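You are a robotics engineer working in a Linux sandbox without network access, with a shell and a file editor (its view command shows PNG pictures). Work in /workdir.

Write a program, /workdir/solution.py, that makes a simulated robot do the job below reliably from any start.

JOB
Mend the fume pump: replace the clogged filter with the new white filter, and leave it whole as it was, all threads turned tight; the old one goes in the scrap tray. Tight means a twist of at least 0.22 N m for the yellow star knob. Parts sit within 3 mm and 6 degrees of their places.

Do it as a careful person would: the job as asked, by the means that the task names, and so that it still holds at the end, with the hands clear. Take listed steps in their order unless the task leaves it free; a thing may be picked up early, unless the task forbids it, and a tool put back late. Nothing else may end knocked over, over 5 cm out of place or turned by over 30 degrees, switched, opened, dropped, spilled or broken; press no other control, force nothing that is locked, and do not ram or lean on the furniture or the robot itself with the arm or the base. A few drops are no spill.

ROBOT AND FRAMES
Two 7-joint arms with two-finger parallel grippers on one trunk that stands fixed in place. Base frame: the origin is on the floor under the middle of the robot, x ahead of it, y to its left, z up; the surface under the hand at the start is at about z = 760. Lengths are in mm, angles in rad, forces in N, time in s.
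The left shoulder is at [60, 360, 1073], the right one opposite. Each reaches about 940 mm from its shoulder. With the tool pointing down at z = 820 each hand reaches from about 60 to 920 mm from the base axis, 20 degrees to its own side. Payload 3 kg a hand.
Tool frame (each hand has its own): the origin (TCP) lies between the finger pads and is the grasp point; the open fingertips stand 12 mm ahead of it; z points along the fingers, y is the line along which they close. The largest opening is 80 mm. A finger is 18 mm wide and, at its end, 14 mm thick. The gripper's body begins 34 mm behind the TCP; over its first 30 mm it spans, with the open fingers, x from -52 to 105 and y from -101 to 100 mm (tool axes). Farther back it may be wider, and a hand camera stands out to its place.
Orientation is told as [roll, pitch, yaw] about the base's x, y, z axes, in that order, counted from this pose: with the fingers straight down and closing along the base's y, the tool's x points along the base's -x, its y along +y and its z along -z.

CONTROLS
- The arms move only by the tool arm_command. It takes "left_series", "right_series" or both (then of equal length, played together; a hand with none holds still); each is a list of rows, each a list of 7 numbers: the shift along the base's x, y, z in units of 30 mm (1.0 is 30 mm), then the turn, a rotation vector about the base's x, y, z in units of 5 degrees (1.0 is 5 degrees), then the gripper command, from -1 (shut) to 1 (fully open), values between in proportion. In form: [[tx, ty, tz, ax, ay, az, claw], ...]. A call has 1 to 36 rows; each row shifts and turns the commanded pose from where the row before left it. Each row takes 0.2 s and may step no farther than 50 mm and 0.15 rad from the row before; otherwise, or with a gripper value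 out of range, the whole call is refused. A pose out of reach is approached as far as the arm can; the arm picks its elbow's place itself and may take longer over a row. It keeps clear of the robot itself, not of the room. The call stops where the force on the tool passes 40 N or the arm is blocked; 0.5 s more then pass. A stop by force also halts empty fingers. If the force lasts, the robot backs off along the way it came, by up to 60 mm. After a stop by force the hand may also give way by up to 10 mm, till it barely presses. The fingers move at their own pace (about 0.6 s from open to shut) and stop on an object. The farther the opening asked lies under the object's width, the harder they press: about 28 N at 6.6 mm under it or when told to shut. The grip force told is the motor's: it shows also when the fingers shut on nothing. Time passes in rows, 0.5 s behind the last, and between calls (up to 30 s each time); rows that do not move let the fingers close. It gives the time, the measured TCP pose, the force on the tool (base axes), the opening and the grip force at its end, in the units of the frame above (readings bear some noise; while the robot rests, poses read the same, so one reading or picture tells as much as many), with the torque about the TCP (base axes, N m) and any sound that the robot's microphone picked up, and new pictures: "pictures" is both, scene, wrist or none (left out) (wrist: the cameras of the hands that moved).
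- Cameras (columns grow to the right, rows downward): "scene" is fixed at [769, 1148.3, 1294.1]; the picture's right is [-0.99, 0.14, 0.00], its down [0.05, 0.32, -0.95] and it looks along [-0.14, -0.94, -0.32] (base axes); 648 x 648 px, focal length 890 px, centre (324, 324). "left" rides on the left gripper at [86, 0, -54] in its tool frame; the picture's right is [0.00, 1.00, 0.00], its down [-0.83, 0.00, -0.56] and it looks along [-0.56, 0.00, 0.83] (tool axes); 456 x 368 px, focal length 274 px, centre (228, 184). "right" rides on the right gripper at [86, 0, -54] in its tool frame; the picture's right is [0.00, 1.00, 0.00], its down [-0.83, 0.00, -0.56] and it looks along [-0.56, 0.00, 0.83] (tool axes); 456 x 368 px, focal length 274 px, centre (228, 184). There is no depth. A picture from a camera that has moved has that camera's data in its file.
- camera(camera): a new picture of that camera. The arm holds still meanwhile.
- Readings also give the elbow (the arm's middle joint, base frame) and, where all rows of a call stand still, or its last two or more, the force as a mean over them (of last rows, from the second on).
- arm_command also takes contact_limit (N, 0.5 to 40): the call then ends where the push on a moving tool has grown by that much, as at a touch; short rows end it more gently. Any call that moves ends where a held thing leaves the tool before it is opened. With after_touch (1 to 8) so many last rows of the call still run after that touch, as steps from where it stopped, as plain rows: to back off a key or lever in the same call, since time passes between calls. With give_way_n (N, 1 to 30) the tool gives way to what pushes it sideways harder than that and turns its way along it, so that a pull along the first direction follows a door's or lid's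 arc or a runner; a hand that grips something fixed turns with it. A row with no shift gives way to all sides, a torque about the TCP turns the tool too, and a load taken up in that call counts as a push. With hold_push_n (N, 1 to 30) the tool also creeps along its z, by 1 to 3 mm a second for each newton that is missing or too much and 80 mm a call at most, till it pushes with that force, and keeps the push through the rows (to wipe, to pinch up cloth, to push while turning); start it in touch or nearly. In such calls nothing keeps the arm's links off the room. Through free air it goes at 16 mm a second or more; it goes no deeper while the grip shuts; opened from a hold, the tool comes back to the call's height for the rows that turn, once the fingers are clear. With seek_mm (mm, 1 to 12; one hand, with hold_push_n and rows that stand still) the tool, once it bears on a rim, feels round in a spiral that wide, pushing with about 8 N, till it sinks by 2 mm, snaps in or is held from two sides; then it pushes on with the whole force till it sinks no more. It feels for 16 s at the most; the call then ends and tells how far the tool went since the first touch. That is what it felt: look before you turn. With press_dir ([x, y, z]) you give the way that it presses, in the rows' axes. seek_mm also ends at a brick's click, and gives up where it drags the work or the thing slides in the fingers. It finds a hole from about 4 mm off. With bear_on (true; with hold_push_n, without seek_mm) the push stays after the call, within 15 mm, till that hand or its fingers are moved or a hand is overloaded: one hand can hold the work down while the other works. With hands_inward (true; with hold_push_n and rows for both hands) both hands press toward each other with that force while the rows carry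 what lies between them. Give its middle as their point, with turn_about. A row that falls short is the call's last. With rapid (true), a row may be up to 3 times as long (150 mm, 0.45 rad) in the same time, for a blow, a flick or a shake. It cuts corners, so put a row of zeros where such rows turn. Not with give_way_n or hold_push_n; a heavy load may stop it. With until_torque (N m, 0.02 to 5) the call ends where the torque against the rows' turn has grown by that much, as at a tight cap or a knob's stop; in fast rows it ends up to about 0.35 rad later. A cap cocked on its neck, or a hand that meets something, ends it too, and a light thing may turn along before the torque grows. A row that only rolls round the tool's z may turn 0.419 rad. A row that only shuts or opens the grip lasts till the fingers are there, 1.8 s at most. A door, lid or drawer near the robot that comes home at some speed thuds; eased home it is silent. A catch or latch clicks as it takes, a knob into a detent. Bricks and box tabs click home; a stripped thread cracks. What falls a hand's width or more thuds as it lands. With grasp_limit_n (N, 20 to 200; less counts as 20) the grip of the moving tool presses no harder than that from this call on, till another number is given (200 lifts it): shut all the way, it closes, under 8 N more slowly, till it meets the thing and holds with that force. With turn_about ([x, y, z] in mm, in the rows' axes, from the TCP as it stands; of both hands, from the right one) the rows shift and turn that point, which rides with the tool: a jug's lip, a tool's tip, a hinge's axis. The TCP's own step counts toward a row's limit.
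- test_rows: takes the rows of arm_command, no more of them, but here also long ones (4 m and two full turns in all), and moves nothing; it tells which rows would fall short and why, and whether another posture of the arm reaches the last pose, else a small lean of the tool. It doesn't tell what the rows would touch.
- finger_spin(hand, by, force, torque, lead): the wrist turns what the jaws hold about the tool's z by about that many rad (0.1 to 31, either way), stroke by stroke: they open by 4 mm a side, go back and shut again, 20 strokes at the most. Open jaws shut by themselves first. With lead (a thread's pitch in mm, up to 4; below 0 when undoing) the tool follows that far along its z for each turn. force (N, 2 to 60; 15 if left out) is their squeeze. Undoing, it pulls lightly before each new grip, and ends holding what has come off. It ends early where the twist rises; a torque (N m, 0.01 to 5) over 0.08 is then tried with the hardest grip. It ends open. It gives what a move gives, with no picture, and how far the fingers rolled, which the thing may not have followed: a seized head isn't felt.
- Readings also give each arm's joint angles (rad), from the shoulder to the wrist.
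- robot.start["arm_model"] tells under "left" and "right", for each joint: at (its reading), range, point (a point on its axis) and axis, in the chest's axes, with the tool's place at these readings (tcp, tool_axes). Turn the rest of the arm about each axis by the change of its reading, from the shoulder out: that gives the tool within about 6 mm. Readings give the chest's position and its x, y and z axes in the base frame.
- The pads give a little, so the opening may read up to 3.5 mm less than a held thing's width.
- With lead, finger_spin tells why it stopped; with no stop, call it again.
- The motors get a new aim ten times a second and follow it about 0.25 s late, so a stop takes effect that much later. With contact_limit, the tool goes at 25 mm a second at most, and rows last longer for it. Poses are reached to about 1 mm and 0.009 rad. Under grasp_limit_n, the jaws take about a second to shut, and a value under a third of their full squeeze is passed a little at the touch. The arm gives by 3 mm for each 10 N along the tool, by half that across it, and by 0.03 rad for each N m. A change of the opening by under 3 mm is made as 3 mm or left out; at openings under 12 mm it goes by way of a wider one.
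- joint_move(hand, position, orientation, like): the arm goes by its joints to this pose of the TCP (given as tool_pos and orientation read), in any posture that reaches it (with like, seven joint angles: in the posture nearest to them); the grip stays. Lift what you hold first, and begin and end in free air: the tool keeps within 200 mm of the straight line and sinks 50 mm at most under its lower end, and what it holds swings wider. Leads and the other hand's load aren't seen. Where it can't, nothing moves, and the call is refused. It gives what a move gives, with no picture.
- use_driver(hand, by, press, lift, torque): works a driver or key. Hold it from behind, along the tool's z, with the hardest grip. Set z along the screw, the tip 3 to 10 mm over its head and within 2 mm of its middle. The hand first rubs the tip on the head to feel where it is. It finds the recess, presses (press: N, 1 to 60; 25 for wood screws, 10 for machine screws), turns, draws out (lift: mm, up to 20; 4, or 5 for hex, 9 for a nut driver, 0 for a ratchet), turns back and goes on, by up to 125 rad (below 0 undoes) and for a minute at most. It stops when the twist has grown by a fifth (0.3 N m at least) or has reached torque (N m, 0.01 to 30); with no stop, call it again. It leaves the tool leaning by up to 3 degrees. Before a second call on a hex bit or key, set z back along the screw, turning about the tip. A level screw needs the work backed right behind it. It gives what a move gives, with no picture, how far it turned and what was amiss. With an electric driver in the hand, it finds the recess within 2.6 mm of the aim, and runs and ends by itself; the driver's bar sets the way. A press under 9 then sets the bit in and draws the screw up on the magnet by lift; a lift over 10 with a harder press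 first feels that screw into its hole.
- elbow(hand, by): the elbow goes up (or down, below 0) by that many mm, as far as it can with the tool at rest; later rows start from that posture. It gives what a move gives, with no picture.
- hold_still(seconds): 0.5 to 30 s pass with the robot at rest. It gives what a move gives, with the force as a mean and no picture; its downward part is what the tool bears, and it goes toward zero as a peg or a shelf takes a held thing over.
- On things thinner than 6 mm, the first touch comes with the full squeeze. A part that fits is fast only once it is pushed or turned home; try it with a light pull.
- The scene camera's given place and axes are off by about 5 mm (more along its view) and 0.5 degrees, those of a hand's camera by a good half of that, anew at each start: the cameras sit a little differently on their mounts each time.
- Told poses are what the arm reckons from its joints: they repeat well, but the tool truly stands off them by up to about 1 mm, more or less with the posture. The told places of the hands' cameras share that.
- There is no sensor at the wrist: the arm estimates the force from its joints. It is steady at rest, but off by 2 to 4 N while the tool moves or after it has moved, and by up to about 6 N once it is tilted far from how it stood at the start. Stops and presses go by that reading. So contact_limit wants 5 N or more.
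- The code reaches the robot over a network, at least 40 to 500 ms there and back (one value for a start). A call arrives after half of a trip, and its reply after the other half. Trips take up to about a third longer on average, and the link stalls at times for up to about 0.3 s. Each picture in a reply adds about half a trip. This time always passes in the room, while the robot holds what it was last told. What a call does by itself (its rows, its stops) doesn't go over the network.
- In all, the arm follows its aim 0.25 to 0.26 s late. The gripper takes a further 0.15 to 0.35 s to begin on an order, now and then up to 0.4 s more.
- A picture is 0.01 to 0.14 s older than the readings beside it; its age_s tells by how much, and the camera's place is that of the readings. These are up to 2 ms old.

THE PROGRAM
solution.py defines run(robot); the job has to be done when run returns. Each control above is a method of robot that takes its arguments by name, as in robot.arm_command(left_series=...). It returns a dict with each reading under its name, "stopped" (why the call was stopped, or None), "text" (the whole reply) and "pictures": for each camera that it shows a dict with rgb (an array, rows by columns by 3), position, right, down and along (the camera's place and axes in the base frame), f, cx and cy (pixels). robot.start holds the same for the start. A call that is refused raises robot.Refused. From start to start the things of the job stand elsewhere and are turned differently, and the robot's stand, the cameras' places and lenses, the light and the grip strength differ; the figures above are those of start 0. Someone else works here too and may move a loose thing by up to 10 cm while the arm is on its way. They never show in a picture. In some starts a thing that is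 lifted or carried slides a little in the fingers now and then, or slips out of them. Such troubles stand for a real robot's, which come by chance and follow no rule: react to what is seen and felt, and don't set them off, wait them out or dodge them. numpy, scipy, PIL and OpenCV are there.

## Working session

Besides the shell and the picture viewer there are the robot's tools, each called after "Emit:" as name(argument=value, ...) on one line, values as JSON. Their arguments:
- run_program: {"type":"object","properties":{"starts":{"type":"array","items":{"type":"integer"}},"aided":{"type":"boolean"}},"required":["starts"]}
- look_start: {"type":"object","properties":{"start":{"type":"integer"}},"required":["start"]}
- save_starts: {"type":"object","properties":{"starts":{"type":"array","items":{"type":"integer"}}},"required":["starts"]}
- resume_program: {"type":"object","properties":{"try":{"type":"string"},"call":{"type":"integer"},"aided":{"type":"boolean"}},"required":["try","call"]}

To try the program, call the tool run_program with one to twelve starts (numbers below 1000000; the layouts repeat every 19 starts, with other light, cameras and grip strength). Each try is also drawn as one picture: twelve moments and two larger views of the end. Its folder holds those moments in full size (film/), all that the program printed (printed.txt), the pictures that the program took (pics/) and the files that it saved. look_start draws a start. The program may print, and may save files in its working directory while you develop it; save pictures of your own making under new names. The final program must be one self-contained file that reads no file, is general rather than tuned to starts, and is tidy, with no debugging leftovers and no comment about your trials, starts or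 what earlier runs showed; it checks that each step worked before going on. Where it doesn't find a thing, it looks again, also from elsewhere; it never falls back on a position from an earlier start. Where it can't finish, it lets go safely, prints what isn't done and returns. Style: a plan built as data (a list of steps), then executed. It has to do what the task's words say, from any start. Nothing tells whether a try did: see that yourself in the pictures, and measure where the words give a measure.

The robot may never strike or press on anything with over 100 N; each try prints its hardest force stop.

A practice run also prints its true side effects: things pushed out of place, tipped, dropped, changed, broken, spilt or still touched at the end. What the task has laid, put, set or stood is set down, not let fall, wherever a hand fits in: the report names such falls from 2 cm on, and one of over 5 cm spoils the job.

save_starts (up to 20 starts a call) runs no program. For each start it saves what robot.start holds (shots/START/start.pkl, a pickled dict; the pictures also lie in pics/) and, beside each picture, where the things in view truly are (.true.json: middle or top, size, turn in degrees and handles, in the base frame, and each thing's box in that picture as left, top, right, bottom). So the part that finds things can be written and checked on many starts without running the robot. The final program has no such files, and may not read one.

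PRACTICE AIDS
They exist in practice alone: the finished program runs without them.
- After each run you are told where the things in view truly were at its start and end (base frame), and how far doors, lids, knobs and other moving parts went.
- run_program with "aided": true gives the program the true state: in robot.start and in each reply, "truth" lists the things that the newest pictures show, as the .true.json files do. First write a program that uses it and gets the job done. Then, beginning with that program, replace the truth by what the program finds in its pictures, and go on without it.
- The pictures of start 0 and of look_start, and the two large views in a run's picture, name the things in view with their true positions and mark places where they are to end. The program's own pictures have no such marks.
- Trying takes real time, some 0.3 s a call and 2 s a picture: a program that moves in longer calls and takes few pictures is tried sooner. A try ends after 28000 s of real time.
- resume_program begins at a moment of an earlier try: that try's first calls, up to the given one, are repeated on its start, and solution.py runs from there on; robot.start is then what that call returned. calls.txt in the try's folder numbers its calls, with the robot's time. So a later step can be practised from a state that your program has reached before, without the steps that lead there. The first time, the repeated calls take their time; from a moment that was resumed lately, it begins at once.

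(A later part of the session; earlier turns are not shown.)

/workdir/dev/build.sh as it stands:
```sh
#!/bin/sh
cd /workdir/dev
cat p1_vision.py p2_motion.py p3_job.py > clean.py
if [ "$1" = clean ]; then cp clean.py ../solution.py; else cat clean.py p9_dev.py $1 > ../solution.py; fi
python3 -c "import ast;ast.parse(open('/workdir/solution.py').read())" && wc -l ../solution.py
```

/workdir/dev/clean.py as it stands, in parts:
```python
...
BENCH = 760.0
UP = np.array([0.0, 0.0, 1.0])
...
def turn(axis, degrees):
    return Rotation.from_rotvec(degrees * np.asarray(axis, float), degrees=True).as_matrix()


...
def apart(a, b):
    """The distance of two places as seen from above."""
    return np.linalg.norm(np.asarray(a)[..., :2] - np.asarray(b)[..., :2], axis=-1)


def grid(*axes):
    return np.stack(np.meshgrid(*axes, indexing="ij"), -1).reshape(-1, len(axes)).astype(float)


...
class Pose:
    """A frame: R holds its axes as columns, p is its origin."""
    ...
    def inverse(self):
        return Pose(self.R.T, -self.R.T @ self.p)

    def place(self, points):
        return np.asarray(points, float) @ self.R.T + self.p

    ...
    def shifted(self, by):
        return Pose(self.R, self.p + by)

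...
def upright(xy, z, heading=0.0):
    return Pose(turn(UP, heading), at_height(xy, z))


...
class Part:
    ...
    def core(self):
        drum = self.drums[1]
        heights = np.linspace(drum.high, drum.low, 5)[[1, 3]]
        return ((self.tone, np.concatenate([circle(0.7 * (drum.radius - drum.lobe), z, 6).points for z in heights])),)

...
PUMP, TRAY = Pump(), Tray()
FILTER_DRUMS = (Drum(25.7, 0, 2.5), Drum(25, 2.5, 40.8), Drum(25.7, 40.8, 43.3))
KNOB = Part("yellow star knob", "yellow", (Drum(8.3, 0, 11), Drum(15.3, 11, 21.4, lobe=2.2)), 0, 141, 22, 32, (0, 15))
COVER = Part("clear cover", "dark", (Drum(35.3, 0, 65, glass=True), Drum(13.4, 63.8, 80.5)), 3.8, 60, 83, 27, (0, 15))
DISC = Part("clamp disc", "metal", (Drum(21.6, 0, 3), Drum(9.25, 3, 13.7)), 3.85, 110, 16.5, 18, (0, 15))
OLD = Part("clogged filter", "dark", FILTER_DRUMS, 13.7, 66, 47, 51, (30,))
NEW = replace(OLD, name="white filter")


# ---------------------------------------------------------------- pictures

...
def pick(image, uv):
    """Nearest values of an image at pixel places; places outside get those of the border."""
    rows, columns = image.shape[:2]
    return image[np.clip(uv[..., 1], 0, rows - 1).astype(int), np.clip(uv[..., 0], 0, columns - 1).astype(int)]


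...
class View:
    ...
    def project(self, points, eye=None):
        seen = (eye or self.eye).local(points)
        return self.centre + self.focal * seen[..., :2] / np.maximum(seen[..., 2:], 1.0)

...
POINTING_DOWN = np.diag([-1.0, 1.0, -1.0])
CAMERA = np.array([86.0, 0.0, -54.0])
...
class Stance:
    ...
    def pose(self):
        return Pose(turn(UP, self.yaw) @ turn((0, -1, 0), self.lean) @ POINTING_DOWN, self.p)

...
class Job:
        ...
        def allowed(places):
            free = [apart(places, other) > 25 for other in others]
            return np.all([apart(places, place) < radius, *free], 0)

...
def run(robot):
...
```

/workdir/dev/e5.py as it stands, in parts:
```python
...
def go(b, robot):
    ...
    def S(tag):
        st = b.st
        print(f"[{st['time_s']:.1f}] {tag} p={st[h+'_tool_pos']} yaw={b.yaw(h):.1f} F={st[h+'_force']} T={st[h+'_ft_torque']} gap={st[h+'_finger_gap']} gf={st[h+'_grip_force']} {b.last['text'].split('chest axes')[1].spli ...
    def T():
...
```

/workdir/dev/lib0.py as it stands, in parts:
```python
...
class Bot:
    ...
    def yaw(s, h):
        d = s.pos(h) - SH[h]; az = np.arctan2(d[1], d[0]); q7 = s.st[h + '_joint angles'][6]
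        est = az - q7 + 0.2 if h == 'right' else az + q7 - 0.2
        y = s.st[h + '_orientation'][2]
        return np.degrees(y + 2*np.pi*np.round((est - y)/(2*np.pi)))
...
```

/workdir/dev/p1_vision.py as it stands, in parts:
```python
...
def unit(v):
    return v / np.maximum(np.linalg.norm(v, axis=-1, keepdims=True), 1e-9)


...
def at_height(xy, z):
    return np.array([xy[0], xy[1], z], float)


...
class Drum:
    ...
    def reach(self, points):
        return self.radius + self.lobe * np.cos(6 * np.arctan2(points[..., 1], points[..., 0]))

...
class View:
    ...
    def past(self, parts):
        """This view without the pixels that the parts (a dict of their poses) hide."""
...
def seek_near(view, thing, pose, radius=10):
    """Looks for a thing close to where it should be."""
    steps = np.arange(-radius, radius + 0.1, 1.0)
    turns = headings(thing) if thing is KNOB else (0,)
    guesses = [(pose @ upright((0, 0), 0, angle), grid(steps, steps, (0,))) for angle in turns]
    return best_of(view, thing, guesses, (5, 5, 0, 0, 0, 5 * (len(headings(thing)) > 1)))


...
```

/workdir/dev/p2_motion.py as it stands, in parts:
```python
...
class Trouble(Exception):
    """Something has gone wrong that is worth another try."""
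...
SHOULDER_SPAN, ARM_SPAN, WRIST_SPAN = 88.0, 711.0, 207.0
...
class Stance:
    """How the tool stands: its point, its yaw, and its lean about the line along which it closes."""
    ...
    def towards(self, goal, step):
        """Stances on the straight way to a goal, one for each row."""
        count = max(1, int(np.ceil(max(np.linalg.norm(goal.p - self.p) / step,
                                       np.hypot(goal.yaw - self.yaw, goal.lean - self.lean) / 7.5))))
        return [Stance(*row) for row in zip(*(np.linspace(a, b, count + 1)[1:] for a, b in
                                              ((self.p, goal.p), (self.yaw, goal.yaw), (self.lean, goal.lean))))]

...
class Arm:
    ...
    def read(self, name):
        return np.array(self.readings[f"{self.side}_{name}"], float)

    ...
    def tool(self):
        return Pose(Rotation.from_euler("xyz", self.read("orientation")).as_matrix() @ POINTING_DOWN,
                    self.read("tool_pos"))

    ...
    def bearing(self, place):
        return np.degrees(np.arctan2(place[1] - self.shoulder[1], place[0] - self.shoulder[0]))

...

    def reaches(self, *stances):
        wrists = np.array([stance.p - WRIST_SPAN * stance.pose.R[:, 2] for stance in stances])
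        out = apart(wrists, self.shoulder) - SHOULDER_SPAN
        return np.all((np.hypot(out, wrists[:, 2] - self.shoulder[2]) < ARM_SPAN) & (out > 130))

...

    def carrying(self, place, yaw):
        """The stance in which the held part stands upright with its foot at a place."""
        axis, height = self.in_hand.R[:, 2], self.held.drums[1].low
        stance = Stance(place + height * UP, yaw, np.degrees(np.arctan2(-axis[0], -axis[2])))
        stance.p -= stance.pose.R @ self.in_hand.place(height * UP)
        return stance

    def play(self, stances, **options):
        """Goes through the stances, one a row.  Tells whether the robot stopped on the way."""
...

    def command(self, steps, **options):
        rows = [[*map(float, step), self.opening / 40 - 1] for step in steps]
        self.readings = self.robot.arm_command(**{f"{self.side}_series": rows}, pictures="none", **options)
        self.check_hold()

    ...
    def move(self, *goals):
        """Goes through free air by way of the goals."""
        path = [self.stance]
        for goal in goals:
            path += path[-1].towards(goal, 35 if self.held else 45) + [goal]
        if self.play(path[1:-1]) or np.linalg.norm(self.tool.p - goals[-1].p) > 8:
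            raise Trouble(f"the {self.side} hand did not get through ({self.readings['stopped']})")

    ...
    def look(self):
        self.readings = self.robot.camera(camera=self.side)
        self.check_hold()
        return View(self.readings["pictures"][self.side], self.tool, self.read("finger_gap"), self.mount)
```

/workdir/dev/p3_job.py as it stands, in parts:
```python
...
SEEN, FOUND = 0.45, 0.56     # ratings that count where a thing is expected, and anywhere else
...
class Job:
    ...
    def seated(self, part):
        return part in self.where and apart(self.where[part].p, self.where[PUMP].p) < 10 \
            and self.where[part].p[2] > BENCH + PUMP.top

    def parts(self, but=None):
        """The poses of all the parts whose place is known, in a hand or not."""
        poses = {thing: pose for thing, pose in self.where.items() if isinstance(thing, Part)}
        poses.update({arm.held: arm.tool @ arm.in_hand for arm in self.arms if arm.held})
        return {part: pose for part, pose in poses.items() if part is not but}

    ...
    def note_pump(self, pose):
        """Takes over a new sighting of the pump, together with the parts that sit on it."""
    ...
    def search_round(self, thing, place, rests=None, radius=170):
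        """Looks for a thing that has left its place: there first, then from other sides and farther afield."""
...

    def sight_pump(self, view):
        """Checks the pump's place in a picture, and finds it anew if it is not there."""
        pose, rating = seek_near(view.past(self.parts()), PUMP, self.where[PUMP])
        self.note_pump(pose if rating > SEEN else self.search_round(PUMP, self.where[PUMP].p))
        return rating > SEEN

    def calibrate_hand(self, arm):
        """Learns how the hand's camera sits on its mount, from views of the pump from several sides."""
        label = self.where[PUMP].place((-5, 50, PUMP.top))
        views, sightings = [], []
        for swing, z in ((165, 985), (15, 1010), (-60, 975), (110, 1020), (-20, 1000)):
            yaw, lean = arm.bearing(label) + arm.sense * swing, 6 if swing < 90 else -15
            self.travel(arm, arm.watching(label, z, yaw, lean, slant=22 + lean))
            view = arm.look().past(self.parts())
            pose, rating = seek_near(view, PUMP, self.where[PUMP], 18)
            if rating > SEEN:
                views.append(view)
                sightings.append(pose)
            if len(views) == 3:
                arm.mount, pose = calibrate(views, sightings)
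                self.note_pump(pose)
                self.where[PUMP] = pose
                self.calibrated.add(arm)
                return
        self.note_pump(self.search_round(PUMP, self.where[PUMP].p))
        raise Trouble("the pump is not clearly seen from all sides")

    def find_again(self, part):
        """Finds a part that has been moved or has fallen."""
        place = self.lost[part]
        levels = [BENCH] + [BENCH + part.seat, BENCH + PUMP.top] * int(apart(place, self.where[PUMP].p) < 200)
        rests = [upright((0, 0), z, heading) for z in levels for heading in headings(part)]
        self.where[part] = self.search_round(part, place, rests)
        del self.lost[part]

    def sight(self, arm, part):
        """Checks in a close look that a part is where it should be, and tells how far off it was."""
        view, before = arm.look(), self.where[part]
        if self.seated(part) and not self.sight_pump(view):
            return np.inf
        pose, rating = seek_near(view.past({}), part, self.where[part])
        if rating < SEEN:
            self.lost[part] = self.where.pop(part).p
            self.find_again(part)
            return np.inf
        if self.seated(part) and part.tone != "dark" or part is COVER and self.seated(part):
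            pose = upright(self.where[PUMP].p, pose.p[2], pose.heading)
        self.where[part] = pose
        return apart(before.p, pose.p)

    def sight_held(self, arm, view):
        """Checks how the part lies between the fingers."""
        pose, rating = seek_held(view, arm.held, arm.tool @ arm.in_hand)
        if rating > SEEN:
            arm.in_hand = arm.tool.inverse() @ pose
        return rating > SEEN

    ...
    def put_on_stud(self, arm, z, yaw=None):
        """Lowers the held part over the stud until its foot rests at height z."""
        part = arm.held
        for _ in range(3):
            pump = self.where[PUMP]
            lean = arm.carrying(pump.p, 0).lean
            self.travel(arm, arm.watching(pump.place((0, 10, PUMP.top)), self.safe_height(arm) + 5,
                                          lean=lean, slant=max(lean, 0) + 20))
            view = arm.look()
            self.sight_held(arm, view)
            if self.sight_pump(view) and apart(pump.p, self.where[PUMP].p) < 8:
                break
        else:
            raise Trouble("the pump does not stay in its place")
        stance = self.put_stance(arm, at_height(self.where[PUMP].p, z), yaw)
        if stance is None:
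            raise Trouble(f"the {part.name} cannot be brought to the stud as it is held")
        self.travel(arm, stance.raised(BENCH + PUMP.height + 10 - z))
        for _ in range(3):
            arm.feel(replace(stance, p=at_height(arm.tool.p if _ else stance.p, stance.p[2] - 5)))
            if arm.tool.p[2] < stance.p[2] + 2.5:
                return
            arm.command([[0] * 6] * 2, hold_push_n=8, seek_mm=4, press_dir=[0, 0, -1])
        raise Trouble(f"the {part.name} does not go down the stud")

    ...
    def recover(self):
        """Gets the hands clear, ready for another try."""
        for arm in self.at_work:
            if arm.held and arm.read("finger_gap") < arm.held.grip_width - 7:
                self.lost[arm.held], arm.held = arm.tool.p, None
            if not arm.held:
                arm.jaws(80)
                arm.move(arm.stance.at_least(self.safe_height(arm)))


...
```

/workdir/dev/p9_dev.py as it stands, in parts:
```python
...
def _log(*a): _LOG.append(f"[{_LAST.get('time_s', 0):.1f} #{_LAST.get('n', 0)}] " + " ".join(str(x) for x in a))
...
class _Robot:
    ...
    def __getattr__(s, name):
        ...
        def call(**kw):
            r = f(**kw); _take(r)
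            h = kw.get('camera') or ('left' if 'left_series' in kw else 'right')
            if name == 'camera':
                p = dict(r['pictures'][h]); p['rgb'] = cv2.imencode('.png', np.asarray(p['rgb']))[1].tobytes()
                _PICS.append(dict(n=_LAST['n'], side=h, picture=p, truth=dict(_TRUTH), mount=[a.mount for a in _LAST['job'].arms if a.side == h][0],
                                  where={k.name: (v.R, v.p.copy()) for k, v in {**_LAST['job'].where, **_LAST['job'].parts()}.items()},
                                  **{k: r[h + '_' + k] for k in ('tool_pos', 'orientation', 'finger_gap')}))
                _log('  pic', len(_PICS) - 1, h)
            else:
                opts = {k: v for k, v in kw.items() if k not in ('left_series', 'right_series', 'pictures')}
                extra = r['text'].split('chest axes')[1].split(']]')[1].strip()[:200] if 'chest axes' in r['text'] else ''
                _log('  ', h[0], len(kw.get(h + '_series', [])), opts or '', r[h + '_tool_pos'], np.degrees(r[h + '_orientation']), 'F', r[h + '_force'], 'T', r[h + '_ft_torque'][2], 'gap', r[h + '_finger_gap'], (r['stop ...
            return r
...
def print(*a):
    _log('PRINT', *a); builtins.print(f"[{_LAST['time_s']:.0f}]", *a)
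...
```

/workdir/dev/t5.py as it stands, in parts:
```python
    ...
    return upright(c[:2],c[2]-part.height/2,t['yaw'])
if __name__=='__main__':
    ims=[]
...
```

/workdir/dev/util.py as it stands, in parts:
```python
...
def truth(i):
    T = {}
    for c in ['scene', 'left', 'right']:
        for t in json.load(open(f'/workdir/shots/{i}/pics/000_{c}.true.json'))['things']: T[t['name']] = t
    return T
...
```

```bash
cd /workdir/dev && cat > mock.py <<'E'
import sys, importlib, numpy as np, traceback
sys.path.insert(0,'/workdir/dev')
import clean as S
from clean import *
from util import truth
np.set_printoptions(suppress=True,precision=1,linewidth=200)
class Mock:
    class Refused(Exception): pass
    def __init__(s,stud,filt,verbose=False):
        s.v=verbose; s.t=0; s.calls=0; s.pics=0
        s.T={'left':upright((472,231),1133)@Pose(POINTING_DOWN,np.zeros(3)),'right':upright((656,-232),1105)@Pose(POINTING_DOWN,np.zeros(3))}
        s.yaw={'left':0.,'right':0.}; s.gap={'left':80.,'right':80.}; s.held={'left':None,'right':None}
        s.W={PUMP:upright(stud,BENCH),TRAY:upright(np.add(stud,(30,245)),BENCH),NEW:upright(filt,BENCH)}
        for p in (OLD,DISC,COVER,KNOB): s.W[p]=upright(stud,BENCH+p.seat,17)
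        s.thread=2200.; s.start=s.reply(None,'right'); s.notes=[]
    def reply(s,stopped,h):
        r={'stopped':stopped,'time_s':s.t,'text':'','pictures':{}}
        for k,T in s.T.items():
            sense=1 if k=='right' else -1; az=np.degrees(np.arctan2(T.p[1]+360*sense,T.p[0]-60))
            r.update({k+'_tool_pos':list(T.p),k+'_orientation':list(Rotation.from_matrix(T.R@POINTING_DOWN).as_euler('xyz')),k+'_finger_gap':s.gap[k],k+'_grip_force':0,k+'_force':[0,0,0],
              k+'_ft_torque':[0,0,max(0,s.thread-2200)*0.013+np.random.randn()*0.1],k+'_joint angles':[0]*6+[np.radians(12-sense*(s.yaw[k]-az))]})
        return r
    def camera(s,camera):
        T=s.T[camera]; s.pics+=1; s.t+=0.5; r=s.reply(None,camera)
        r['pictures'][camera]=dict(rgb=np.full((368,456,3),128,np.uint8),f=274,cx=228,cy=184,position=T.place(CAMERA),right=T.R@[0,1,0],down=T.R@[-.829,0,-.559],along=T.R@[-.559,0,.829]); return r
    def arm_command(s,pictures,left_series=None,right_series=None,contact_limit=None,until_torque=None,**kw):
        h='left' if left_series else 'right'; rows=np.array(left_series or right_series); assert 1<=len(rows)<=36; s.calls+=1; s.t+=0.8; stopped=None
        for row in rows:
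            w=np.radians(row[3:6]*5); d=row[:3]*30; T=s.T[h]; a=np.linalg.norm(w)
            assert np.linalg.norm(d)<=50 and -1<=row[6]<=1 and (a<=0.15 or (a<=0.419 and abs(w@T.R[:,2])/a>0.9999)),(row,a)
            s.t+=0.2 if not contact_limit else max(0.2,np.linalg.norm(d)/25)
            g=(row[6]+1)*40
            if s.held[h] and g>s.held[h][0].grip_width:
                p=s.held[h][0]; s.held[h]=None; s.t+=0.8
                if s.v: print('release',p.name,s.W[p].p,round(s.yaw[h]))
            if not s.held[h]:
                for p in (KNOB,COVER,DISC,OLD,NEW):
                    if g<p.grip_width and np.linalg.norm(s.W[p].place(p.grip_height*UP)-T.p)<3:
                        s.held[h]=(p,T.inverse()@s.W[p]); s.t+=0.8
                        if s.v: print('grip',h,p.name,T.p,round(s.yaw[h]),round(180-T.tilt))
                        if not (p is KNOB and s.W[p].p[2]>800): s.notes.append(f"{p.name.split()[-1][:2]}{h[0]}({T.p[0]-s.W[PUMP].p[0]:.0f},{T.p[1]-s.W[PUMP].p[1]:.0f})y{s.yaw[h]:.0f}l{180-T.tilt:.0f}")
            s.gap[h]=s.held[h][0].grip_width if s.held[h] else g
            N=Pose(Rotation.from_rotvec(w).as_matrix()@T.R,T.p+d); dy=np.degrees(w[2])
            if s.held[h]:
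                p,ih=s.held[h]; P=N@ih; on=apart(P.p,s.W[PUMP].p)<3
                floor=BENCH+(p.seat if on else 2*(apart(P.p,s.W[TRAY].p)<30))
                if p is KNOB and on:
                    floor=BENCH+141+6.1-s.thread/360
                    if P.p[2]<floor+1.2: s.thread=max(0,s.thread-dy)
                    if s.thread>0 and P.p[2]>floor+2.5: assert contact_limit; stopped='touch'; break
                    if until_torque and s.thread>2205: dy+=s.thread-2205; s.thread=2205; N=Pose(turn(UP,dy)@T.R,N.p); stopped='torque'
                    floor-=1.0
                if P.p[2]<floor-0.01: assert contact_limit,(p.name,P.p); N=N.shifted((floor-P.p[2])*UP); stopped='touch'
                s.W[p]=N@ih
            s.T[h]=N; s.yaw[h]+=dy
            sh=np.array([60,360*(1 if h=='left' else -1),1073]); wr=N.p-207*N.R[:,2]
            if np.hypot(apart(wr,sh)-88,wr[2]-1073)>719: print('OUT OF REACH',h,N.p,s.yaw[h])
            if stopped: break
        return s.reply(stopped,h)
def patch(m):
    def vis(view,thing): return pick(view.clear,view.project(m.W[thing].place(thing.core[0][1]))).mean()>0.3
    def near(view,thing,pose,radius=10): return (copy.deepcopy(m.W[thing]),0.8) if vis(view,thing) and apart(pose.p,m.W[thing].p)<radius else (None,0)
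    def wide(view,thing,rests,allowed): return (copy.deepcopy(m.W[thing]),0.8) if vis(view,thing) and allowed(m.W[thing].p[None])[0] else (None,0)
    def bench(view):
        pl=grid(np.arange(300,1000,5),np.arange(-800,100,5),(BENCH,)); r=pl-m.W[PUMP].p
        return pl,np.minimum.reduce([r[:,0]+150,110-r[:,0],r[:,1]+700,-55-r[:,1],apart(pl,m.W[NEW].p)-40])
    S.seek_near,S.seek_wide,S.seek_held,S.free_bench=near,wide,lambda v,p,e:(copy.deepcopy(m.W[p]),0.8),bench
    S.calibrate=lambda v,s:(np.zeros(6),s[0])
if __name__=='__main__':
    for i in map(int,sys.argv[1:]):
        T=truth(i); m=Mock(T['yellow star knob']['centre'][:2],T['white filter']['centre'][:2],len(sys.argv)==2); patch(m)
        try: S.run(m)
        except Exception: traceback.print_exc()
        print(i,m.W[PUMP].p[:2],f't={m.t:.0f} calls={m.calls} pics={m.pics} tq={(m.thread-2200)*.013:.2f}',' '.join(m.notes[3:]))
E
export OMP_NUM_THREADS=1; time python3 mock.py 0 | tail -60
```

```text
grip right yellow star knob [735.  20. 923.] 17 0
release yellow star knob [735.   20.  901.5] 199
grip right yellow star knob [735.   20.  923.5] -41 0
release yellow star knob [735.   20.  902.2] 199
grip right yellow star knob [735.   20.  924.2] -41 0
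release yellow star knob [735.   20.  902.8] 199
grip right yellow star knob [735.   20.  924.8] -41 0
release yellow star knob [735.   20.  903.5] 199
grip right yellow star knob [735.   20.  925.5] -41 0
release yellow star knob [735.   20.  904.2] 199
grip right yellow star knob [735.   20.  926.2] -41 0
release yellow star knob [735.   20.  904.8] 199
grip right yellow star knob [735.   20.  926.8] -41 0
release yellow star knob [735.   20.  905.5] 199
grip right yellow star knob [735.   20.  927.5] -41 0
release yellow star knob [735.   20.  906.2] 199
grip right yellow star knob [735.   20.  928.2] -41 0
release yellow star knob [735.   20.  906.8] 199
grip right yellow star knob [735.   20.  928.8] -41 0
release yellow star knob [ 745. -275.  760.] 7
grip right clear cover [735.  20. 903.] 29 0
release clear cover [ 680. -435.  760.] -7
grip right clamp disc [735.   20.  886.5] 29 0
release clamp disc [ 645. -275.  760.] 8
grip left clogged filter [735.  20. 873.] -27 30
release clogged filter [765. 265. 762.] -8
grip right white filter [ 681. -156.  807.] 18 30
release white filter [735.  20. 826.] 29
grip right clamp disc [ 645.  -275.   776.5] 8 0
release clamp disc [735.  20. 870.] 29
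grip right clear cover [ 680. -435.  843.] -7 0
release clear cover [735.  20. 820.] 29
grip right yellow star knob [ 745. -275.  782.] 7 0
0 [735.  20.] t=368 calls=151 pics=34 tq=-28.50 fir(-54,-176)y18l30 dir(-90,-295)y8l0 cor(-55,-455)y-7l0 knr(10,-295)y7l0Traceback (most recent call last):
  File "/workdir/dev/mock.py", line 72, in <module>
    try: S.run(m)
         ~~~~~^^^
  File "/workdir/dev/clean.py", line 1099, in run
    step.action(job, step.thing)
    ~~~~~~~~~~~^^^^^^^^^^^^^^^^^
  File "/workdir/dev/clean.py", line 1042, in screw_on
    turned = -self.twist(arm, low - arm.stance.yaw, rate=7.5, until_torque=0.25)
              ~~~~~~~~~~^^^^^^^^^^^^^^^^^^^^^^^^^^^^^^^^^^^^^^^^^^^^^^^^^^^^^^^^
  File "/workdir/dev/clean.py", line 942, in twist
    arm.play([Stance(axis + turn(UP, angle) @ (start.p - axis) + lead * angle * UP, start.yaw + angle, start.lean)
    ~~~~~~~~^^^^^^^^^^^^^^^^^^^^^^^^^^^^^^^^^^^^^^^^^^^^^^^^^^^^^^^^^^^^^^^^^^^^^^^^^^^^^^^^^^^^^^^^^^^^^^^^^^^^^^
              for angle in np.linspace(0, by, 1 + int(np.ceil(abs(by) / rate)))], **options)
              ^^^^^^^^^^^^^^^^^^^^^^^^^^^^^^^^^^^^^^^^^^^^^^^^^^^^^^^^^^^^^^^^^^^^^^^^^^^^^^
  File "/workdir/dev/clean.py", line 585, in play
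    self.command([[*(b.p - a.p) / 30, *Rotation.from_matrix(b.R @ a.R.T).as_rotvec(degrees=True) / 5]
    ~~~~~~~~~~~~^^^^^^^^^^^^^^^^^^^^^^^^^^^^^^^^^^^^^^^^^^^^^^^^^^^^^^^^^^^^^^^^^^^^^^^^^^^^^^^^^^^^^
                  for a, b in zip(poses, poses[1:])], **options)
                  ^^^^^^^^^^^^^^^^^^^^^^^^^^^^^^^^^^^^^^^^^^^^^^
  File "/workdir/dev/clean.py", line 593, in command
    self.readings = self.robot.arm_command(**{f"{self.side}_series": rows}, pictures="none", **options)
                    ~~~~~~~~~~~~~~~~~~~~~~^^^^^^^^^^^^^^^^^^^^^^^^^^^^^^^^^^^^^^^^^^^^^^^^^^^^^^^^^^^^^
  File "/workdir/dev/mock.py", line 53, in arm_command
    if P.p[2]<floor-0.01: assert contact_limit,(p.name,P.p); N=N.shifted((floor-P.p[2])*UP); stopped='touch'
                                 ^^^^^^^^^^^^^
AssertionError: ('yellow star knob', array([735. ,  20. , 906.1]))

real	0m2.813s
user	0m2.266s
sys	0m0.285s
```

```bash
cd /workdir/dev && wc -l p[123]_*.py && sed -i 's/if P.p\[2\]<floor-0.01: assert/if P.p[2]<floor-0.01 and (contact_limit or p is not KNOB or not on): assert/; s/                    floor-=1.0/                    pass/' mock.py && export OMP_NUM_THREADS=1; time python3 mock.py $(seq 0 18) 2>&1 | tail -60
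```

```text
  534 p1_old.py
  479 p1_vision.py
  146 p2_motion.py
  482 p3_job.py
 1641 total
The pump is mended.
2 [735. -30.] t=496 calls=211 pics=34 tq=0.45 fir(48,-155)y34l30 dir(50,-255)y6l0 cor(10,-405)y-6l0 knr(-55,-245)y8l0
The pump is mended.
3 [585.  20.] t=474 calls=207 pics=31 tq=0.49 fir(-96,-115)y32l30 dir(50,-230)y15l0 cor(15,-405)y-3l0 knr(-35,-240)y16l0
The pump is mended.
4 [735.  20.] t=495 calls=210 pics=34 tq=0.42 fir(-78,-151)y21l30 dir(-90,-255)y12l0 cor(-50,-410)y-3l0 knr(15,-250)y11l0
The pump is mended.
5 [735.  20.] t=495 calls=211 pics=34 tq=0.45 fir(82,-183)y15l30 dir(-55,-150)y40l0 cor(15,-400)y-2l0 knr(-45,-240)y13l0
The pump is mended.
6 [735.  20.] t=497 calls=212 pics=34 tq=0.49 fir(-6,-125)y21l30 dir(50,-240)y11l0 cor(15,-415)y-3l0 knr(-45,-255)y11l0
The pump is mended.
7 [635.  20.] t=498 calls=210 pics=34 tq=0.42 fir(23,-271)y0l30 dir(-90,-215)y19l0 cor(15,-545)y-16l0 knr(-50,-385)y-1l0
The pump is mended.
8 [685.  20.] t=497 calls=211 pics=34 tq=0.45 fir(48,-210)y34l30 dir(-80,-200)y18l0 cor(10,-460)y-7l0 knr(-55,-300)y8l0
OUT OF REACH right [747.7  52.8 995.7] 131.5606603854013
OUT OF REACH right [748.4  52.1 996.9] 124.41798465734225
OUT OF REACH right [749.   51.4 998.1] 117.2753089292832
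OUT OF REACH right [749.6  50.7 999.3] 110.13263320122417
OUT OF REACH right [ 750.2   50.  1000.5] 102.98995747316513
OUT OF REACH right [ 750.8   49.3 1001.7] 95.84728174510609
OUT OF REACH right [ 751.4   48.5 1002.9] 88.70460601704703
OUT OF REACH right [ 752.    47.8 1004. ] 81.561930288988
OUT OF REACH right [ 752.6   47.1 1005.2] 74.41925456092895
OUT OF REACH right [ 753.2   46.4 1006.4] 67.27657883286993
The pump is mended.
9 [785.  20.] t=769 calls=308 pics=34 tq=0.42 fir(-1,-122)y60l30 dir(50,-240)y-40l15 cor(15,-410)y-2l15 knr(-45,-250)y11l15
put the clogged filter in the scrap tray: the clogged filter does not stay in its place
put the clogged filter in the scrap tray: the clogged filter does not stay in its place
put the clogged filter in the scrap tray: the clogged filter does not stay in its place
put the clogged filter in the scrap tray: the clogged filter does not stay in its place
Not done: put the clogged filter in the scrap tray; fit the new filter; put the clamp disc back; put the cover back; screw the knob on tight; take the hands away
10 [785. -80.] t=528 calls=188 pics=59 tq=-28.60 
The pump is mended.
11 [635. -80.] t=471 calls=204 pics=31 tq=0.45 fir(6,-136)y54l30 dir(50,-255)y2l0 cor(15,-420)y-13l0 knr(-50,-260)y2l0
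put the clogged filter in the scrap tray: the clogged filter does not stay in its place
put the clogged filter in the scrap tray: the clogged filter does not stay in its place
put the clogged filter in the scrap tray: the clogged filter does not stay in its place
put the clogged filter in the scrap tray: the clogged filter does not stay in its place
Not done: put the clogged filter in the scrap tray; fit the new filter; put the clamp disc back; put the cover back; screw the knob on tight; take the hands away
12 [735. -80.] t=512 calls=188 pics=59 tq=-28.60 
The pump is mended.
13 [735.  20.] t=494 calls=210 pics=34 tq=0.42 fir(63,-183)y25l30 dir(-60,-145)y41l0 cor(10,-410)y-3l0 knr(-55,-250)y12l0
put the clogged filter in the scrap tray: the clogged filter does not stay in its place
put the clogged filter in the scrap tray: the clogged filter does not stay in its place
put the clogged filter in the scrap tray: the clogged filter does not stay in its place
put the clogged filter in the scrap tray: the clogged filter does not stay in its place
Not done: put the clogged filter in the scrap tray; fit the new filter; put the clamp disc back; put the cover back; screw the knob on tight; take the hands away
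14 [685. -30.] t=507 calls=190 pics=59 tq=-28.60 
put the clogged filter in the scrap tray: the clogged filter does not stay in its place
put the clogged filter in the scrap tray: the clogged filter does not stay in its place
put the clogged filter in the scrap tray: the clogged filter does not stay in its place
put the clogged filter in the scrap tray: the clogged filter does not stay in its place
Not done: put the clogged filter in the scrap tray; fit the new filter; put the clamp disc back; put the cover back; screw the knob on tight; take the hands away
15 [735. -80.] t=512 calls=188 pics=59 tq=-28.60 
The pump is mended.
16 [635. -30.] t=474 calls=205 pics=31 tq=0.42 fir(23,-165)y45l30 dir(50,-275)y5l0 cor(10,-435)y-10l0 knr(-55,-275)y6l0
The pump is mended.
17 [685.  20.] t=494 calls=210 pics=34 tq=0.42 fir(47,-131)y40l30 dir(50,-245)y11l0 cor(15,-405)y-2l0 knr(-35,-240)y13l0
The pump is mended.
18 [735.  20.] t=499 calls=211 pics=34 tq=0.45 fir(-78,-237)y13l30 dir(45,-230)y12l0 cor(-50,-495)y-10l0 knr(15,-335)y4l0
real	0m34.975s
user	0m33.882s
sys	0m1.079s
```

```bash
cd /workdir/dev && python3 - <<'E'
s=open('p2_motion.py').read()
old=s[s.index("    def reaches(self"):s.index("    def carrying")]
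new='''    def within_reach(self, stance):
        """The stance itself if the arm reaches it, else the nearest one towards the shoulder."""
        wrist = stance.p - WRIST_SPAN * stance.pose.R[:, 2] - self.shoulder
        excess = np.hypot(*wrist[:2]) - SHOULDER_SPAN - np.sqrt(ARM_SPAN ** 2 - wrist[2] ** 2)
        return replace(stance, p=stance.p - max(excess, 0) * unit(at_height(wrist, 0)))

    def reaches(self, *stances):
        return all(apart(self.within_reach(stance).p, stance.p) < 0.01 for stance in stances)

    def watching(self, place, z, yaw=None, lean=0.0, slant=24.0):
        """A stance at height z whose camera sees a place at that slant, or the nearest one in reach."""
        stance = Stance(at_height(place, z), self.bearing(place) if yaw is None else yaw, lean)
        camera = stance.pose.place(CAMERA)
        ahead = (camera[2] - place[2]) * np.tan(np.radians(slant)) * turn(UP, stance.yaw)[:, 0]
        return self.within_reach(replace(stance, p=stance.p + at_height(place - camera - ahead, 0)))

'''
s=s.replace(old,new)
s=s.replace('''            path += path[-1].towards(goal, 35 if self.held else 45) + [goal]
        if self.play(path[1:-1]) or np.linalg.norm(self.tool.p - goals[-1].p) > 8:''','''            path += path[-1].towards(goal, 35 if self.held else 40) + [goal]
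        path = [self.within_reach(stance) for stance in path[1:-1]]
        if self.play(path) or np.linalg.norm(self.tool.p - path[-1].p) > 8:''')
open('p2_motion.py','w').write(s)
s=open('p3_job.py').read()
old=s[s.index("    def sight_pump"):s.index("    def calibrate_hand")]
new='''    def sight_pump(self, view):
        """Tells whether a picture shows the pump about where it was, and notes its place."""
        pose, rating = seek_near(view.past(self.parts()), PUMP, self.where[PUMP])
        if rating > SEEN:
            self.note_pump(pose)
        return rating > SEEN

    def find_pump_again(self):
        self.note_pump(self.search_round(PUMP, self.where[PUMP].p))

'''
s=s.replace(old,new)
s=s.replace('''        self.note_pump(self.search_round(PUMP, self.where[PUMP].p))
        raise''','''        self.find_pump_again()
        raise''')
old=s[s.index("    def sight(self"):s.index("    def sight_held")]
new='''    def sight(self, arm, part):
        """Checks in a close look that a part is where it should be, and tells how far off it was."""
        view, before = arm.look(), self.where[part]
        pump_seen = self.seated(part) and self.sight_pump(view)
        pose, rating = seek_near(view, part, self.where[part])
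        if rating < SEEN:
            if self.seated(part) and not pump_seen:
                self.find_pump_again()
            if apart(self.where[part].p, before.p) < 5:
                self.lost[part] = self.where.pop(part).p
                self.find_again(part)
            return np.inf
        if pump_seen and part.bore < 5 and apart(pose.p, self.where[PUMP].p) < 3:
            pose = upright(self.where[PUMP].p, pose.p[2], pose.heading)
        self.where[part] = pose
        return apart(before.p, pose.p)

'''
s=s.replace(old,new)
s=s.replace('''            if self.sight_pump(view) and apart(pump.p, self.where[PUMP].p) < 8:
                break
''','''            if self.sight_pump(view):
                break
            self.find_pump_again()
''')
open('p3_job.py','w').write(s)
E
./build.sh; export OMP_NUM_THREADS=1; time python3 mock.py 9 10 12 14 15 1 2>&1 | tail -60
```

```text
1178 ../solution.py
The pump is mended.
9 [785.  20.] t=777 calls=308 pics=34 tq=0.42 fir(-1,-122)y60l30 dir(50,-240)y-40l15 cor(15,-410)y-2l15 knr(-45,-250)y11l15
The pump is mended.
10 [785. -80.] t=496 calls=208 pics=34 tq=0.42 fir(-93,-177)y9l30 dir(30,-155)y69l0 cor(-50,-420)y-12l0 knr(15,-260)y2l0
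The pump is mended.
12 [735. -80.] t=497 calls=209 pics=34 tq=0.45 fir(39,-150)y40l30 dir(50,-250)y2l0 cor(10,-410)y-11l0 knr(-55,-250)y3l0
The pump is mended.
14 [685. -30.] t=496 calls=209 pics=34 tq=0.38 fir(-53,-112)y31l30 dir(-85,-235)y10l0 cor(-50,-410)y-8l0 knr(0,-245)y8l0
The pump is mended.
15 [735. -80.] t=496 calls=209 pics=34 tq=0.45 fir(-41,-130)y13l30 dir(-85,-250)y3l0 cor(-55,-415)y-12l0 knr(10,-255)y2l0
The pump is mended.
1 [635.  20.] t=496 calls=209 pics=34 tq=0.38 fir(-71,-126)y27l30 dir(-90,-250)y15l0 cor(-50,-410)y-3l0 knr(0,-245)y13l0
real	0m12.147s
user	0m11.630s
sys	0m0.457s
```

Emit:
run_program(starts=[19,22,28,29,33,43], aided=true)

```text
start 19: the program ran to its end; ended at 3 s after 3 calls; force stops 0; side effects: none; picture: runs/007_start19/film.png
truly, at the start (base frame, mm): white filter middle [681.0, -156.0, 782.0], turned 121.0 degrees; clamp disc middle [735.0, 20.0, 877.0], turned -90.0 degrees; clear cover middle [735.0, 20.0, 861.0], turned -90.0 degrees; yellow star knob middle [735.0, 20.0, 912.0], turned -90.0 degrees; clogged filter middle [735.0, 20.0, 848.0], turned -90.0 degrees; scrap tray top [765.0, 265.0, 762.0], turned -90.0 degrees
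truly, at the end (base frame, mm): white filter middle [681.0, -156.0, 782.0], turned 121.0 degrees; clamp disc middle [735.0, 20.0, 877.0], turned -90.0 degrees; clear cover middle [735.0, 20.0, 861.0], turned -90.0 degrees; yellow star knob middle [735.0, 20.0, 912.0], turned -90.0 degrees; clogged filter middle [735.0, 20.0, 848.0], turned -90.0 degrees; scrap tray top [765.0, 265.0, 762.0], turned -90.0 degrees; fume pump middle [735.0, 57.0, 836.0], turned -90.0 degrees; hex key middle [865.0, -140.0, 762.0], turned -85.0 degrees
le "solution.py", line 718, in search
    view = self.survey_view(self.nearest_arm(place), place)
  File "solution.py", line 712, in survey_view
    return arm.look()
           ~~~~~~~~^^
  File "solution.py", line 624, in look
    self.readings = self.robot.camera(camera=self.side)
                    ~~~~~~~~~~~~~~~~~^^^^^^^^^^^^^^^^^^
  File "solution.py", line 1139, in call
    r = f(**kw); _take(r)
                 ~~~~~^^^
  File "solution.py", line 1124, in _take
    _LAST['time_s'] = r['time_s']; _LAST['n'] = _LAST.get('n', -1) + 1
                      ~^^^^^^^^^^
KeyError: 'time_s'

start 22: the program ran to its end; ended at 4 s after 3 calls; force stops 0; side effects: none; picture: runs/007_start22/film.png
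truly, at the start (base frame, mm): white filter middle [489.0, -95.0, 782.0], turned 102.0 degrees; clamp disc middle [585.0, 20.0, 877.0], turned -90.0 degrees; clear cover middle [585.0, 20.0, 861.0], turned -90.0 degrees; yellow star knob middle [585.0, 20.0, 912.0], turned -90.0 degrees; clogged filter middle [585.0, 20.0, 848.0], turned -90.0 degrees; scrap tray top [615.0, 265.0, 762.0], turned -90.0 degrees; scrap tray middle [615.0, 265.0, 770.0], turned -90.0 degrees; hex key middle [715.0, -140.0, 762.0], turned -85.0 degrees; fume pump middle [585.0, 57.0, 836.0], turned -90.0 degrees; marker pen middle [715.0, -300.0, 769.0], turned -94.0 degrees; pasted lamp board middle [780.0, -280.0, 762.0], turned -98.0 degrees
truly, at the end (base frame, mm): white filter middle [489.0, -95.0, 782.0], turned 102.0 degrees; clamp disc middle [585.0, 20.0, 877.0], turned -90.0 degrees; clear cover middle [585.0, 20.0, 861.0], turned -90.0 degrees; yellow star knob middle [585.0, 20.0, 912.0], turned -90.0 degrees; clogged filter middle [585.0, 20.0, 848.0], turned -90.0 degrees; scrap tray top [615.0, 265.0, 762.0], turned -90.0 degrees; fume pump middle [585.0, 57.0, 836.0], turned -90.0 degrees; hex key middle [715.0, -140.0, 762.0], turned -85.0 degrees; scrap tray middle [615.0, 265.0, 770.0], turned -90.0 degrees; cooling tray middle [800.0, -80.0, 768.0], turned -90.0 degrees; marker pen middle [715.0, -300.0, 769.0], turned -94.0 degrees; bolt middle [778.0, 38.0, 768.0], turned 28.0 degrees; parts scale tare button middle [734.0, 405.0, 779.0], slid to -0.0 (shut 0.0, open 2.0); nut middle [758.0, 72.0, 765.0], turned -30.0 degrees; pasted lamp board middle [780.0, -280.0, 762.0], turned -98.0 degrees; nut middle [743.0, 103.0, 765.0], turned -50.0 degrees
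truly, parts that move: parts scale tare button slides from 0 (shut) to 2 (open) mm: -0 at the start, -0 to -0 on the way, -0 at the end
le "solution.py", line 718, in search
    view = self.survey_view(self.nearest_arm(place), place)
  File "solution.py", line 712, in survey_view
    return arm.look()
           ~~~~~~~~^^
  File "solution.py", line 624, in look
    self.readings = self.robot.camera(camera=self.side)
                    ~~~~~~~~~~~~~~~~~^^^^^^^^^^^^^^^^^^
  File "solution.py", line 1139, in call
    r = f(**kw); _take(r)
                 ~~~~~^^^
  File "solution.py", line 1124, in _take
    _LAST['time_s'] = r['time_s']; _LAST['n'] = _LAST.get('n', -1) + 1
                      ~^^^^^^^^^^
KeyError: 'time_s'

start 28: the program ran to its end; ended at 3 s after 3 calls; force stops 0; side effects: none; picture: runs/007_start28/film.png
truly, at the start (base frame, mm): white filter middle [784.0, -102.0, 782.0], turned -153.0 degrees; clamp disc middle [785.0, 20.0, 877.0], turned -90.0 degrees; clear cover middle [785.0, 20.0, 861.0], turned -90.0 degrees; yellow star knob middle [785.0, 20.0, 912.0], turned -90.0 degrees; clogged filter middle [785.0, 20.0, 848.0], turned -90.0 degrees; scrap tray top [815.0, 265.0, 762.0], turned -90.0 degrees
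truly, at the end (base frame, mm): white filter middle [784.0, -102.0, 782.0], turned -153.0 degrees; clamp disc middle [785.0, 20.0, 877.0], turned -90.0 degrees; clear cover middle [785.0, 20.0, 861.0], turned -90.0 degrees; yellow star knob middle [785.0, 20.0, 912.0], turned -90.0 degrees; clogged filter middle [785.0, 20.0, 848.0], turned -90.0 degrees; scrap tray top [815.0, 265.0, 762.0], turned -90.0 degrees; fume pump middle [785.0, 57.0, 836.0], turned -90.0 degrees
le "solution.py", line 718, in search
    view = self.survey_view(self.nearest_arm(place), place)
  File "solution.py", line 712, in survey_view
    return arm.look()
           ~~~~~~~~^^
  File "solution.py", line 624, in look
    self.readings = self.robot.camera(camera=self.side)
                    ~~~~~~~~~~~~~~~~~^^^^^^^^^^^^^^^^^^
  File "solution.py", line 1139, in call
    r = f(**kw); _take(r)
                 ~~~~~^^^
  File "solution.py", line 1124, in _take
    _LAST['time_s'] = r['time_s']; _LAST['n'] = _LAST.get('n', -1) + 1
                      ~^^^^^^^^^^
KeyError: 'time_s'

start 29: the program ran to its end; ended at 4 s after 3 calls; force stops 0; side effects: none; picture: runs/007_start29/film.png
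truly, at the start (base frame, mm): white filter middle [692.0, -257.0, 782.0], turned -141.0 degrees; clamp disc middle [785.0, -80.0, 877.0], turned -90.0 degrees; clear cover middle [785.0, -80.0, 861.0], turned -90.0 degrees; yellow star knob middle [785.0, -80.0, 912.0], turned -90.0 degrees; clogged filter middle [785.0, -80.0, 848.0], turned -90.0 degrees; scrap tray top [815.0, 165.0, 762.0], turned -90.0 degrees; scrap tray middle [815.0, 165.0, 770.0], turned -90.0 degrees
truly, at the end (base frame, mm): white filter middle [692.0, -257.0, 782.0], turned -141.0 degrees; clamp disc middle [785.0, -80.0, 877.0], turned -90.0 degrees; clear cover middle [785.0, -80.0, 861.0], turned -90.0 degrees; yellow star knob middle [785.0, -80.0, 912.0], turned -90.0 degrees; clogged filter middle [785.0, -80.0, 848.0], turned -90.0 degrees; scrap tray top [815.0, 165.0, 762.0], turned -90.0 degrees; fume pump middle [785.0, -43.0, 836.0], turned -90.0 degrees
le "solution.py", line 718, in search
    view = self.survey_view(self.nearest_arm(place), place)
  File "solution.py", line 712, in survey_view
    return arm.look()
           ~~~~~~~~^^
  File "solution.py", line 624, in look
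    self.readings = self.robot.camera(camera=self.side)
                    ~~~~~~~~~~~~~~~~~^^^^^^^^^^^^^^^^^^
  File "solution.py", line 1139, in call
    r = f(**kw); _take(r)
                 ~~~~~^^^
  File "solution.py", line 1124, in _take
    _LAST['time_s'] = r['time_s']; _LAST['n'] = _LAST.get('n', -1) + 1
                      ~^^^^^^^^^^
KeyError: 'time_s'

start 33: the program ran to its end; ended at 5 s after 3 calls; force stops 0; side effects: none; picture: runs/007_start33/film.png
truly, at the start (base frame, mm): white filter middle [632.0, -142.0, 782.0], turned 171.0 degrees; clamp disc middle [685.0, -30.0, 877.0], turned -90.0 degrees; clear cover middle [685.0, -30.0, 861.0], turned -90.0 degrees; yellow star knob middle [685.0, -30.0, 912.0], turned -90.0 degrees; clogged filter middle [685.0, -30.0, 848.0], turned -90.0 degrees; scrap tray top [715.0, 215.0, 762.0], turned -90.0 degrees; scrap tray middle [715.0, 215.0, 770.0], turned -90.0 degrees; fume pump middle [685.0, 7.0, 836.0], turned -90.0 degrees; cross screwdriver middle [825.0, 210.0, 772.0], turned -87.0 degrees; parts scale tare button middle [834.0, 355.0, 779.0], slid to -0.0 (shut 0.0, open 2.0); hex key middle [815.0, -190.0, 762.0], turned -85.0 degrees; pliers middle [892.0, 220.0, 768.0], turned -96.0 degrees
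truly, at the end (base frame, mm): white filter middle [632.0, -142.0, 782.0], turned 171.0 degrees; clamp disc middle [685.0, -30.0, 877.0], turned -90.0 degrees; clear cover middle [685.0, -30.0, 861.0], turned -90.0 degrees; yellow star knob middle [685.0, -30.0, 912.0], turned -90.0 degrees; clogged filter middle [685.0, -30.0, 848.0], turned -90.0 degrees; scrap tray top [715.0, 215.0, 762.0], turned -90.0 degrees; fume pump middle [685.0, 7.0, 836.0], turned -90.0 degrees; hex key middle [815.0, -190.0, 762.0], turned -85.0 degrees; scrap tray middle [715.0, 215.0, 770.0], turned -90.0 degrees; nut middle [858.0, 22.0, 765.0], turned -30.0 degrees; bolt middle [878.0, -12.0, 768.0], turned 28.0 degrees
truly, parts that move: parts scale tare button slides from 0 (shut) to 2 (open) mm: -0 at the start, -0 to -0 on the way, -0 at the end
le "solution.py", line 718, in search
    view = self.survey_view(self.nearest_arm(place), place)
  File "solution.py", line 712, in survey_view
    return arm.look()
           ~~~~~~~~^^
  File "solution.py", line 624, in look
    self.readings = self.robot.camera(camera=self.side)
                    ~~~~~~~~~~~~~~~~~^^^^^^^^^^^^^^^^^^
  File "solution.py", line 1139, in call
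    r = f(**kw); _take(r)
                 ~~~~~^^^
  File "solution.py", line 1124, in _take
    _LAST['time_s'] = r['time_s']; _LAST['n'] = _LAST.get('n', -1) + 1
                      ~^^^^^^^^^^
KeyError: 'time_s'

start 43: the program ran to its end; ended at 5 s after 3 calls; force stops 0; side effects: none; picture: runs/007_start43/film.png
truly, at the start (base frame, mm): white filter middle [817.0, -163.0, 782.0], turned -50.0 degrees; clamp disc middle [735.0, 20.0, 877.0], turned -90.0 degrees; clear cover middle [735.0, 20.0, 861.0], turned -90.0 degrees; yellow star knob middle [735.0, 20.0, 912.0], turned -90.0 degrees; clogged filter middle [735.0, 20.0, 848.0], turned -90.0 degrees; scrap tray top [765.0, 265.0, 762.0], turned -90.0 degrees; marker pen middle [865.0, -300.0, 769.0], turned -94.0 degrees; hex key middle [865.0, -140.0, 762.0], turned -85.0 degrees
truly, at the end (base frame, mm): white filter middle [817.0, -163.0, 782.0], turned -50.0 degrees; clamp disc middle [735.0, 20.0, 877.0], turned -90.0 degrees; clear cover middle [735.0, 20.0, 861.0], turned -90.0 degrees; yellow star knob middle [735.0, 20.0, 912.0], turned -90.0 degrees; clogged filter middle [735.0, 20.0, 848.0], turned -90.0 degrees; scrap tray top [765.0, 265.0, 762.0], turned -90.0 degrees; fume pump middle [735.0, 57.0, 836.0], turned -90.0 degrees; hex key middle [865.0, -140.0, 762.0], turned -85.0 degrees
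le "solution.py", line 718, in search
    view = self.survey_view(self.nearest_arm(place), place)
  File "solution.py", line 712, in survey_view
    return arm.look()
           ~~~~~~~~^^
  File "solution.py", line 624, in look
    self.readings = self.robot.camera(camera=self.side)
                    ~~~~~~~~~~~~~~~~~^^^^^^^^^^^^^^^^^^
  File "solution.py", line 1139, in call
    r = f(**kw); _take(r)
                 ~~~~~^^^
  File "solution.py", line 1124, in _take
    _LAST['time_s'] = r['time_s']; _LAST['n'] = _LAST.get('n', -1) + 1
                      ~^^^^^^^^^^
KeyError: 'time_s'
```

```bash
cd /workdir/dev && python3 - <<'E'
s=open('p2_motion.py').read()
s=s.replace('''    def command(self, steps, **options):''','''    def command(self, steps, pictures="none", **options):''').replace('''rows}, pictures="none", **options)
        self.check_hold()

    def check_hold(self):
        if self.held and self.read("finger_gap") < self.held.grip_width - 7:
            raise Trouble(f"the {self.held.name} has slipped out of the fingers")
''','''rows}, pictures=pictures, **options)
        if self.has_lost_hold():
            raise Trouble(f"the {self.held.name} has slipped out of the fingers")

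    def has_lost_hold(self):
        return self.held is not None and self.read("finger_gap") < self.held.grip_width - 7
''')
s=s.replace('''        self.readings = self.robot.camera(camera=self.side)
        self.check_hold()
''','''        self.command([[0] * 6], pictures="wrist")
''')
open('p2_motion.py','w').write(s)
s=open('p3_job.py').read()
s=s.replace('''if arm.held and arm.read("finger_gap") < arm.held.grip_width - 7:''','''if arm.has_lost_hold():''')
open('p3_job.py','w').write(s)
s=open('p9_dev.py').read()
s=s.replace("if name == 'camera':","if kw.get('pictures') == 'wrist':").replace("_log('  pic', len(_PICS) - 1, h)","_log('  pic', len(_PICS) - 1, h, r[h + '_tool_pos'], 'gap', r[h + '_finger_gap'])")
open('p9_dev.py','w').write(s)
s=open('mock.py').read()
s=s.replace("        return s.reply(stopped,h)\n","        return s.camera(h) if pictures=='wrist' else s.reply(stopped,h)\n")
open('mock.py','w').write(s)
E
./build.sh; OMP_NUM_THREADS=1 python3 mock.py 1 3
```

```text
1177 ../solution.py
The pump is mended.
1 [635.  20.] t=532 calls=245 pics=34 tq=0.45 fir(-71,-126)y27l30 dir(-90,-250)y15l0 cor(-50,-410)y-3l0 knr(0,-245)y13l0
The pump is mended.
3 [585.  20.] t=508 calls=237 pics=31 tq=0.45 fir(-96,-115)y32l30 dir(50,-230)y15l0 cor(15,-405)y-3l0 knr(-35,-240)y16l0
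```

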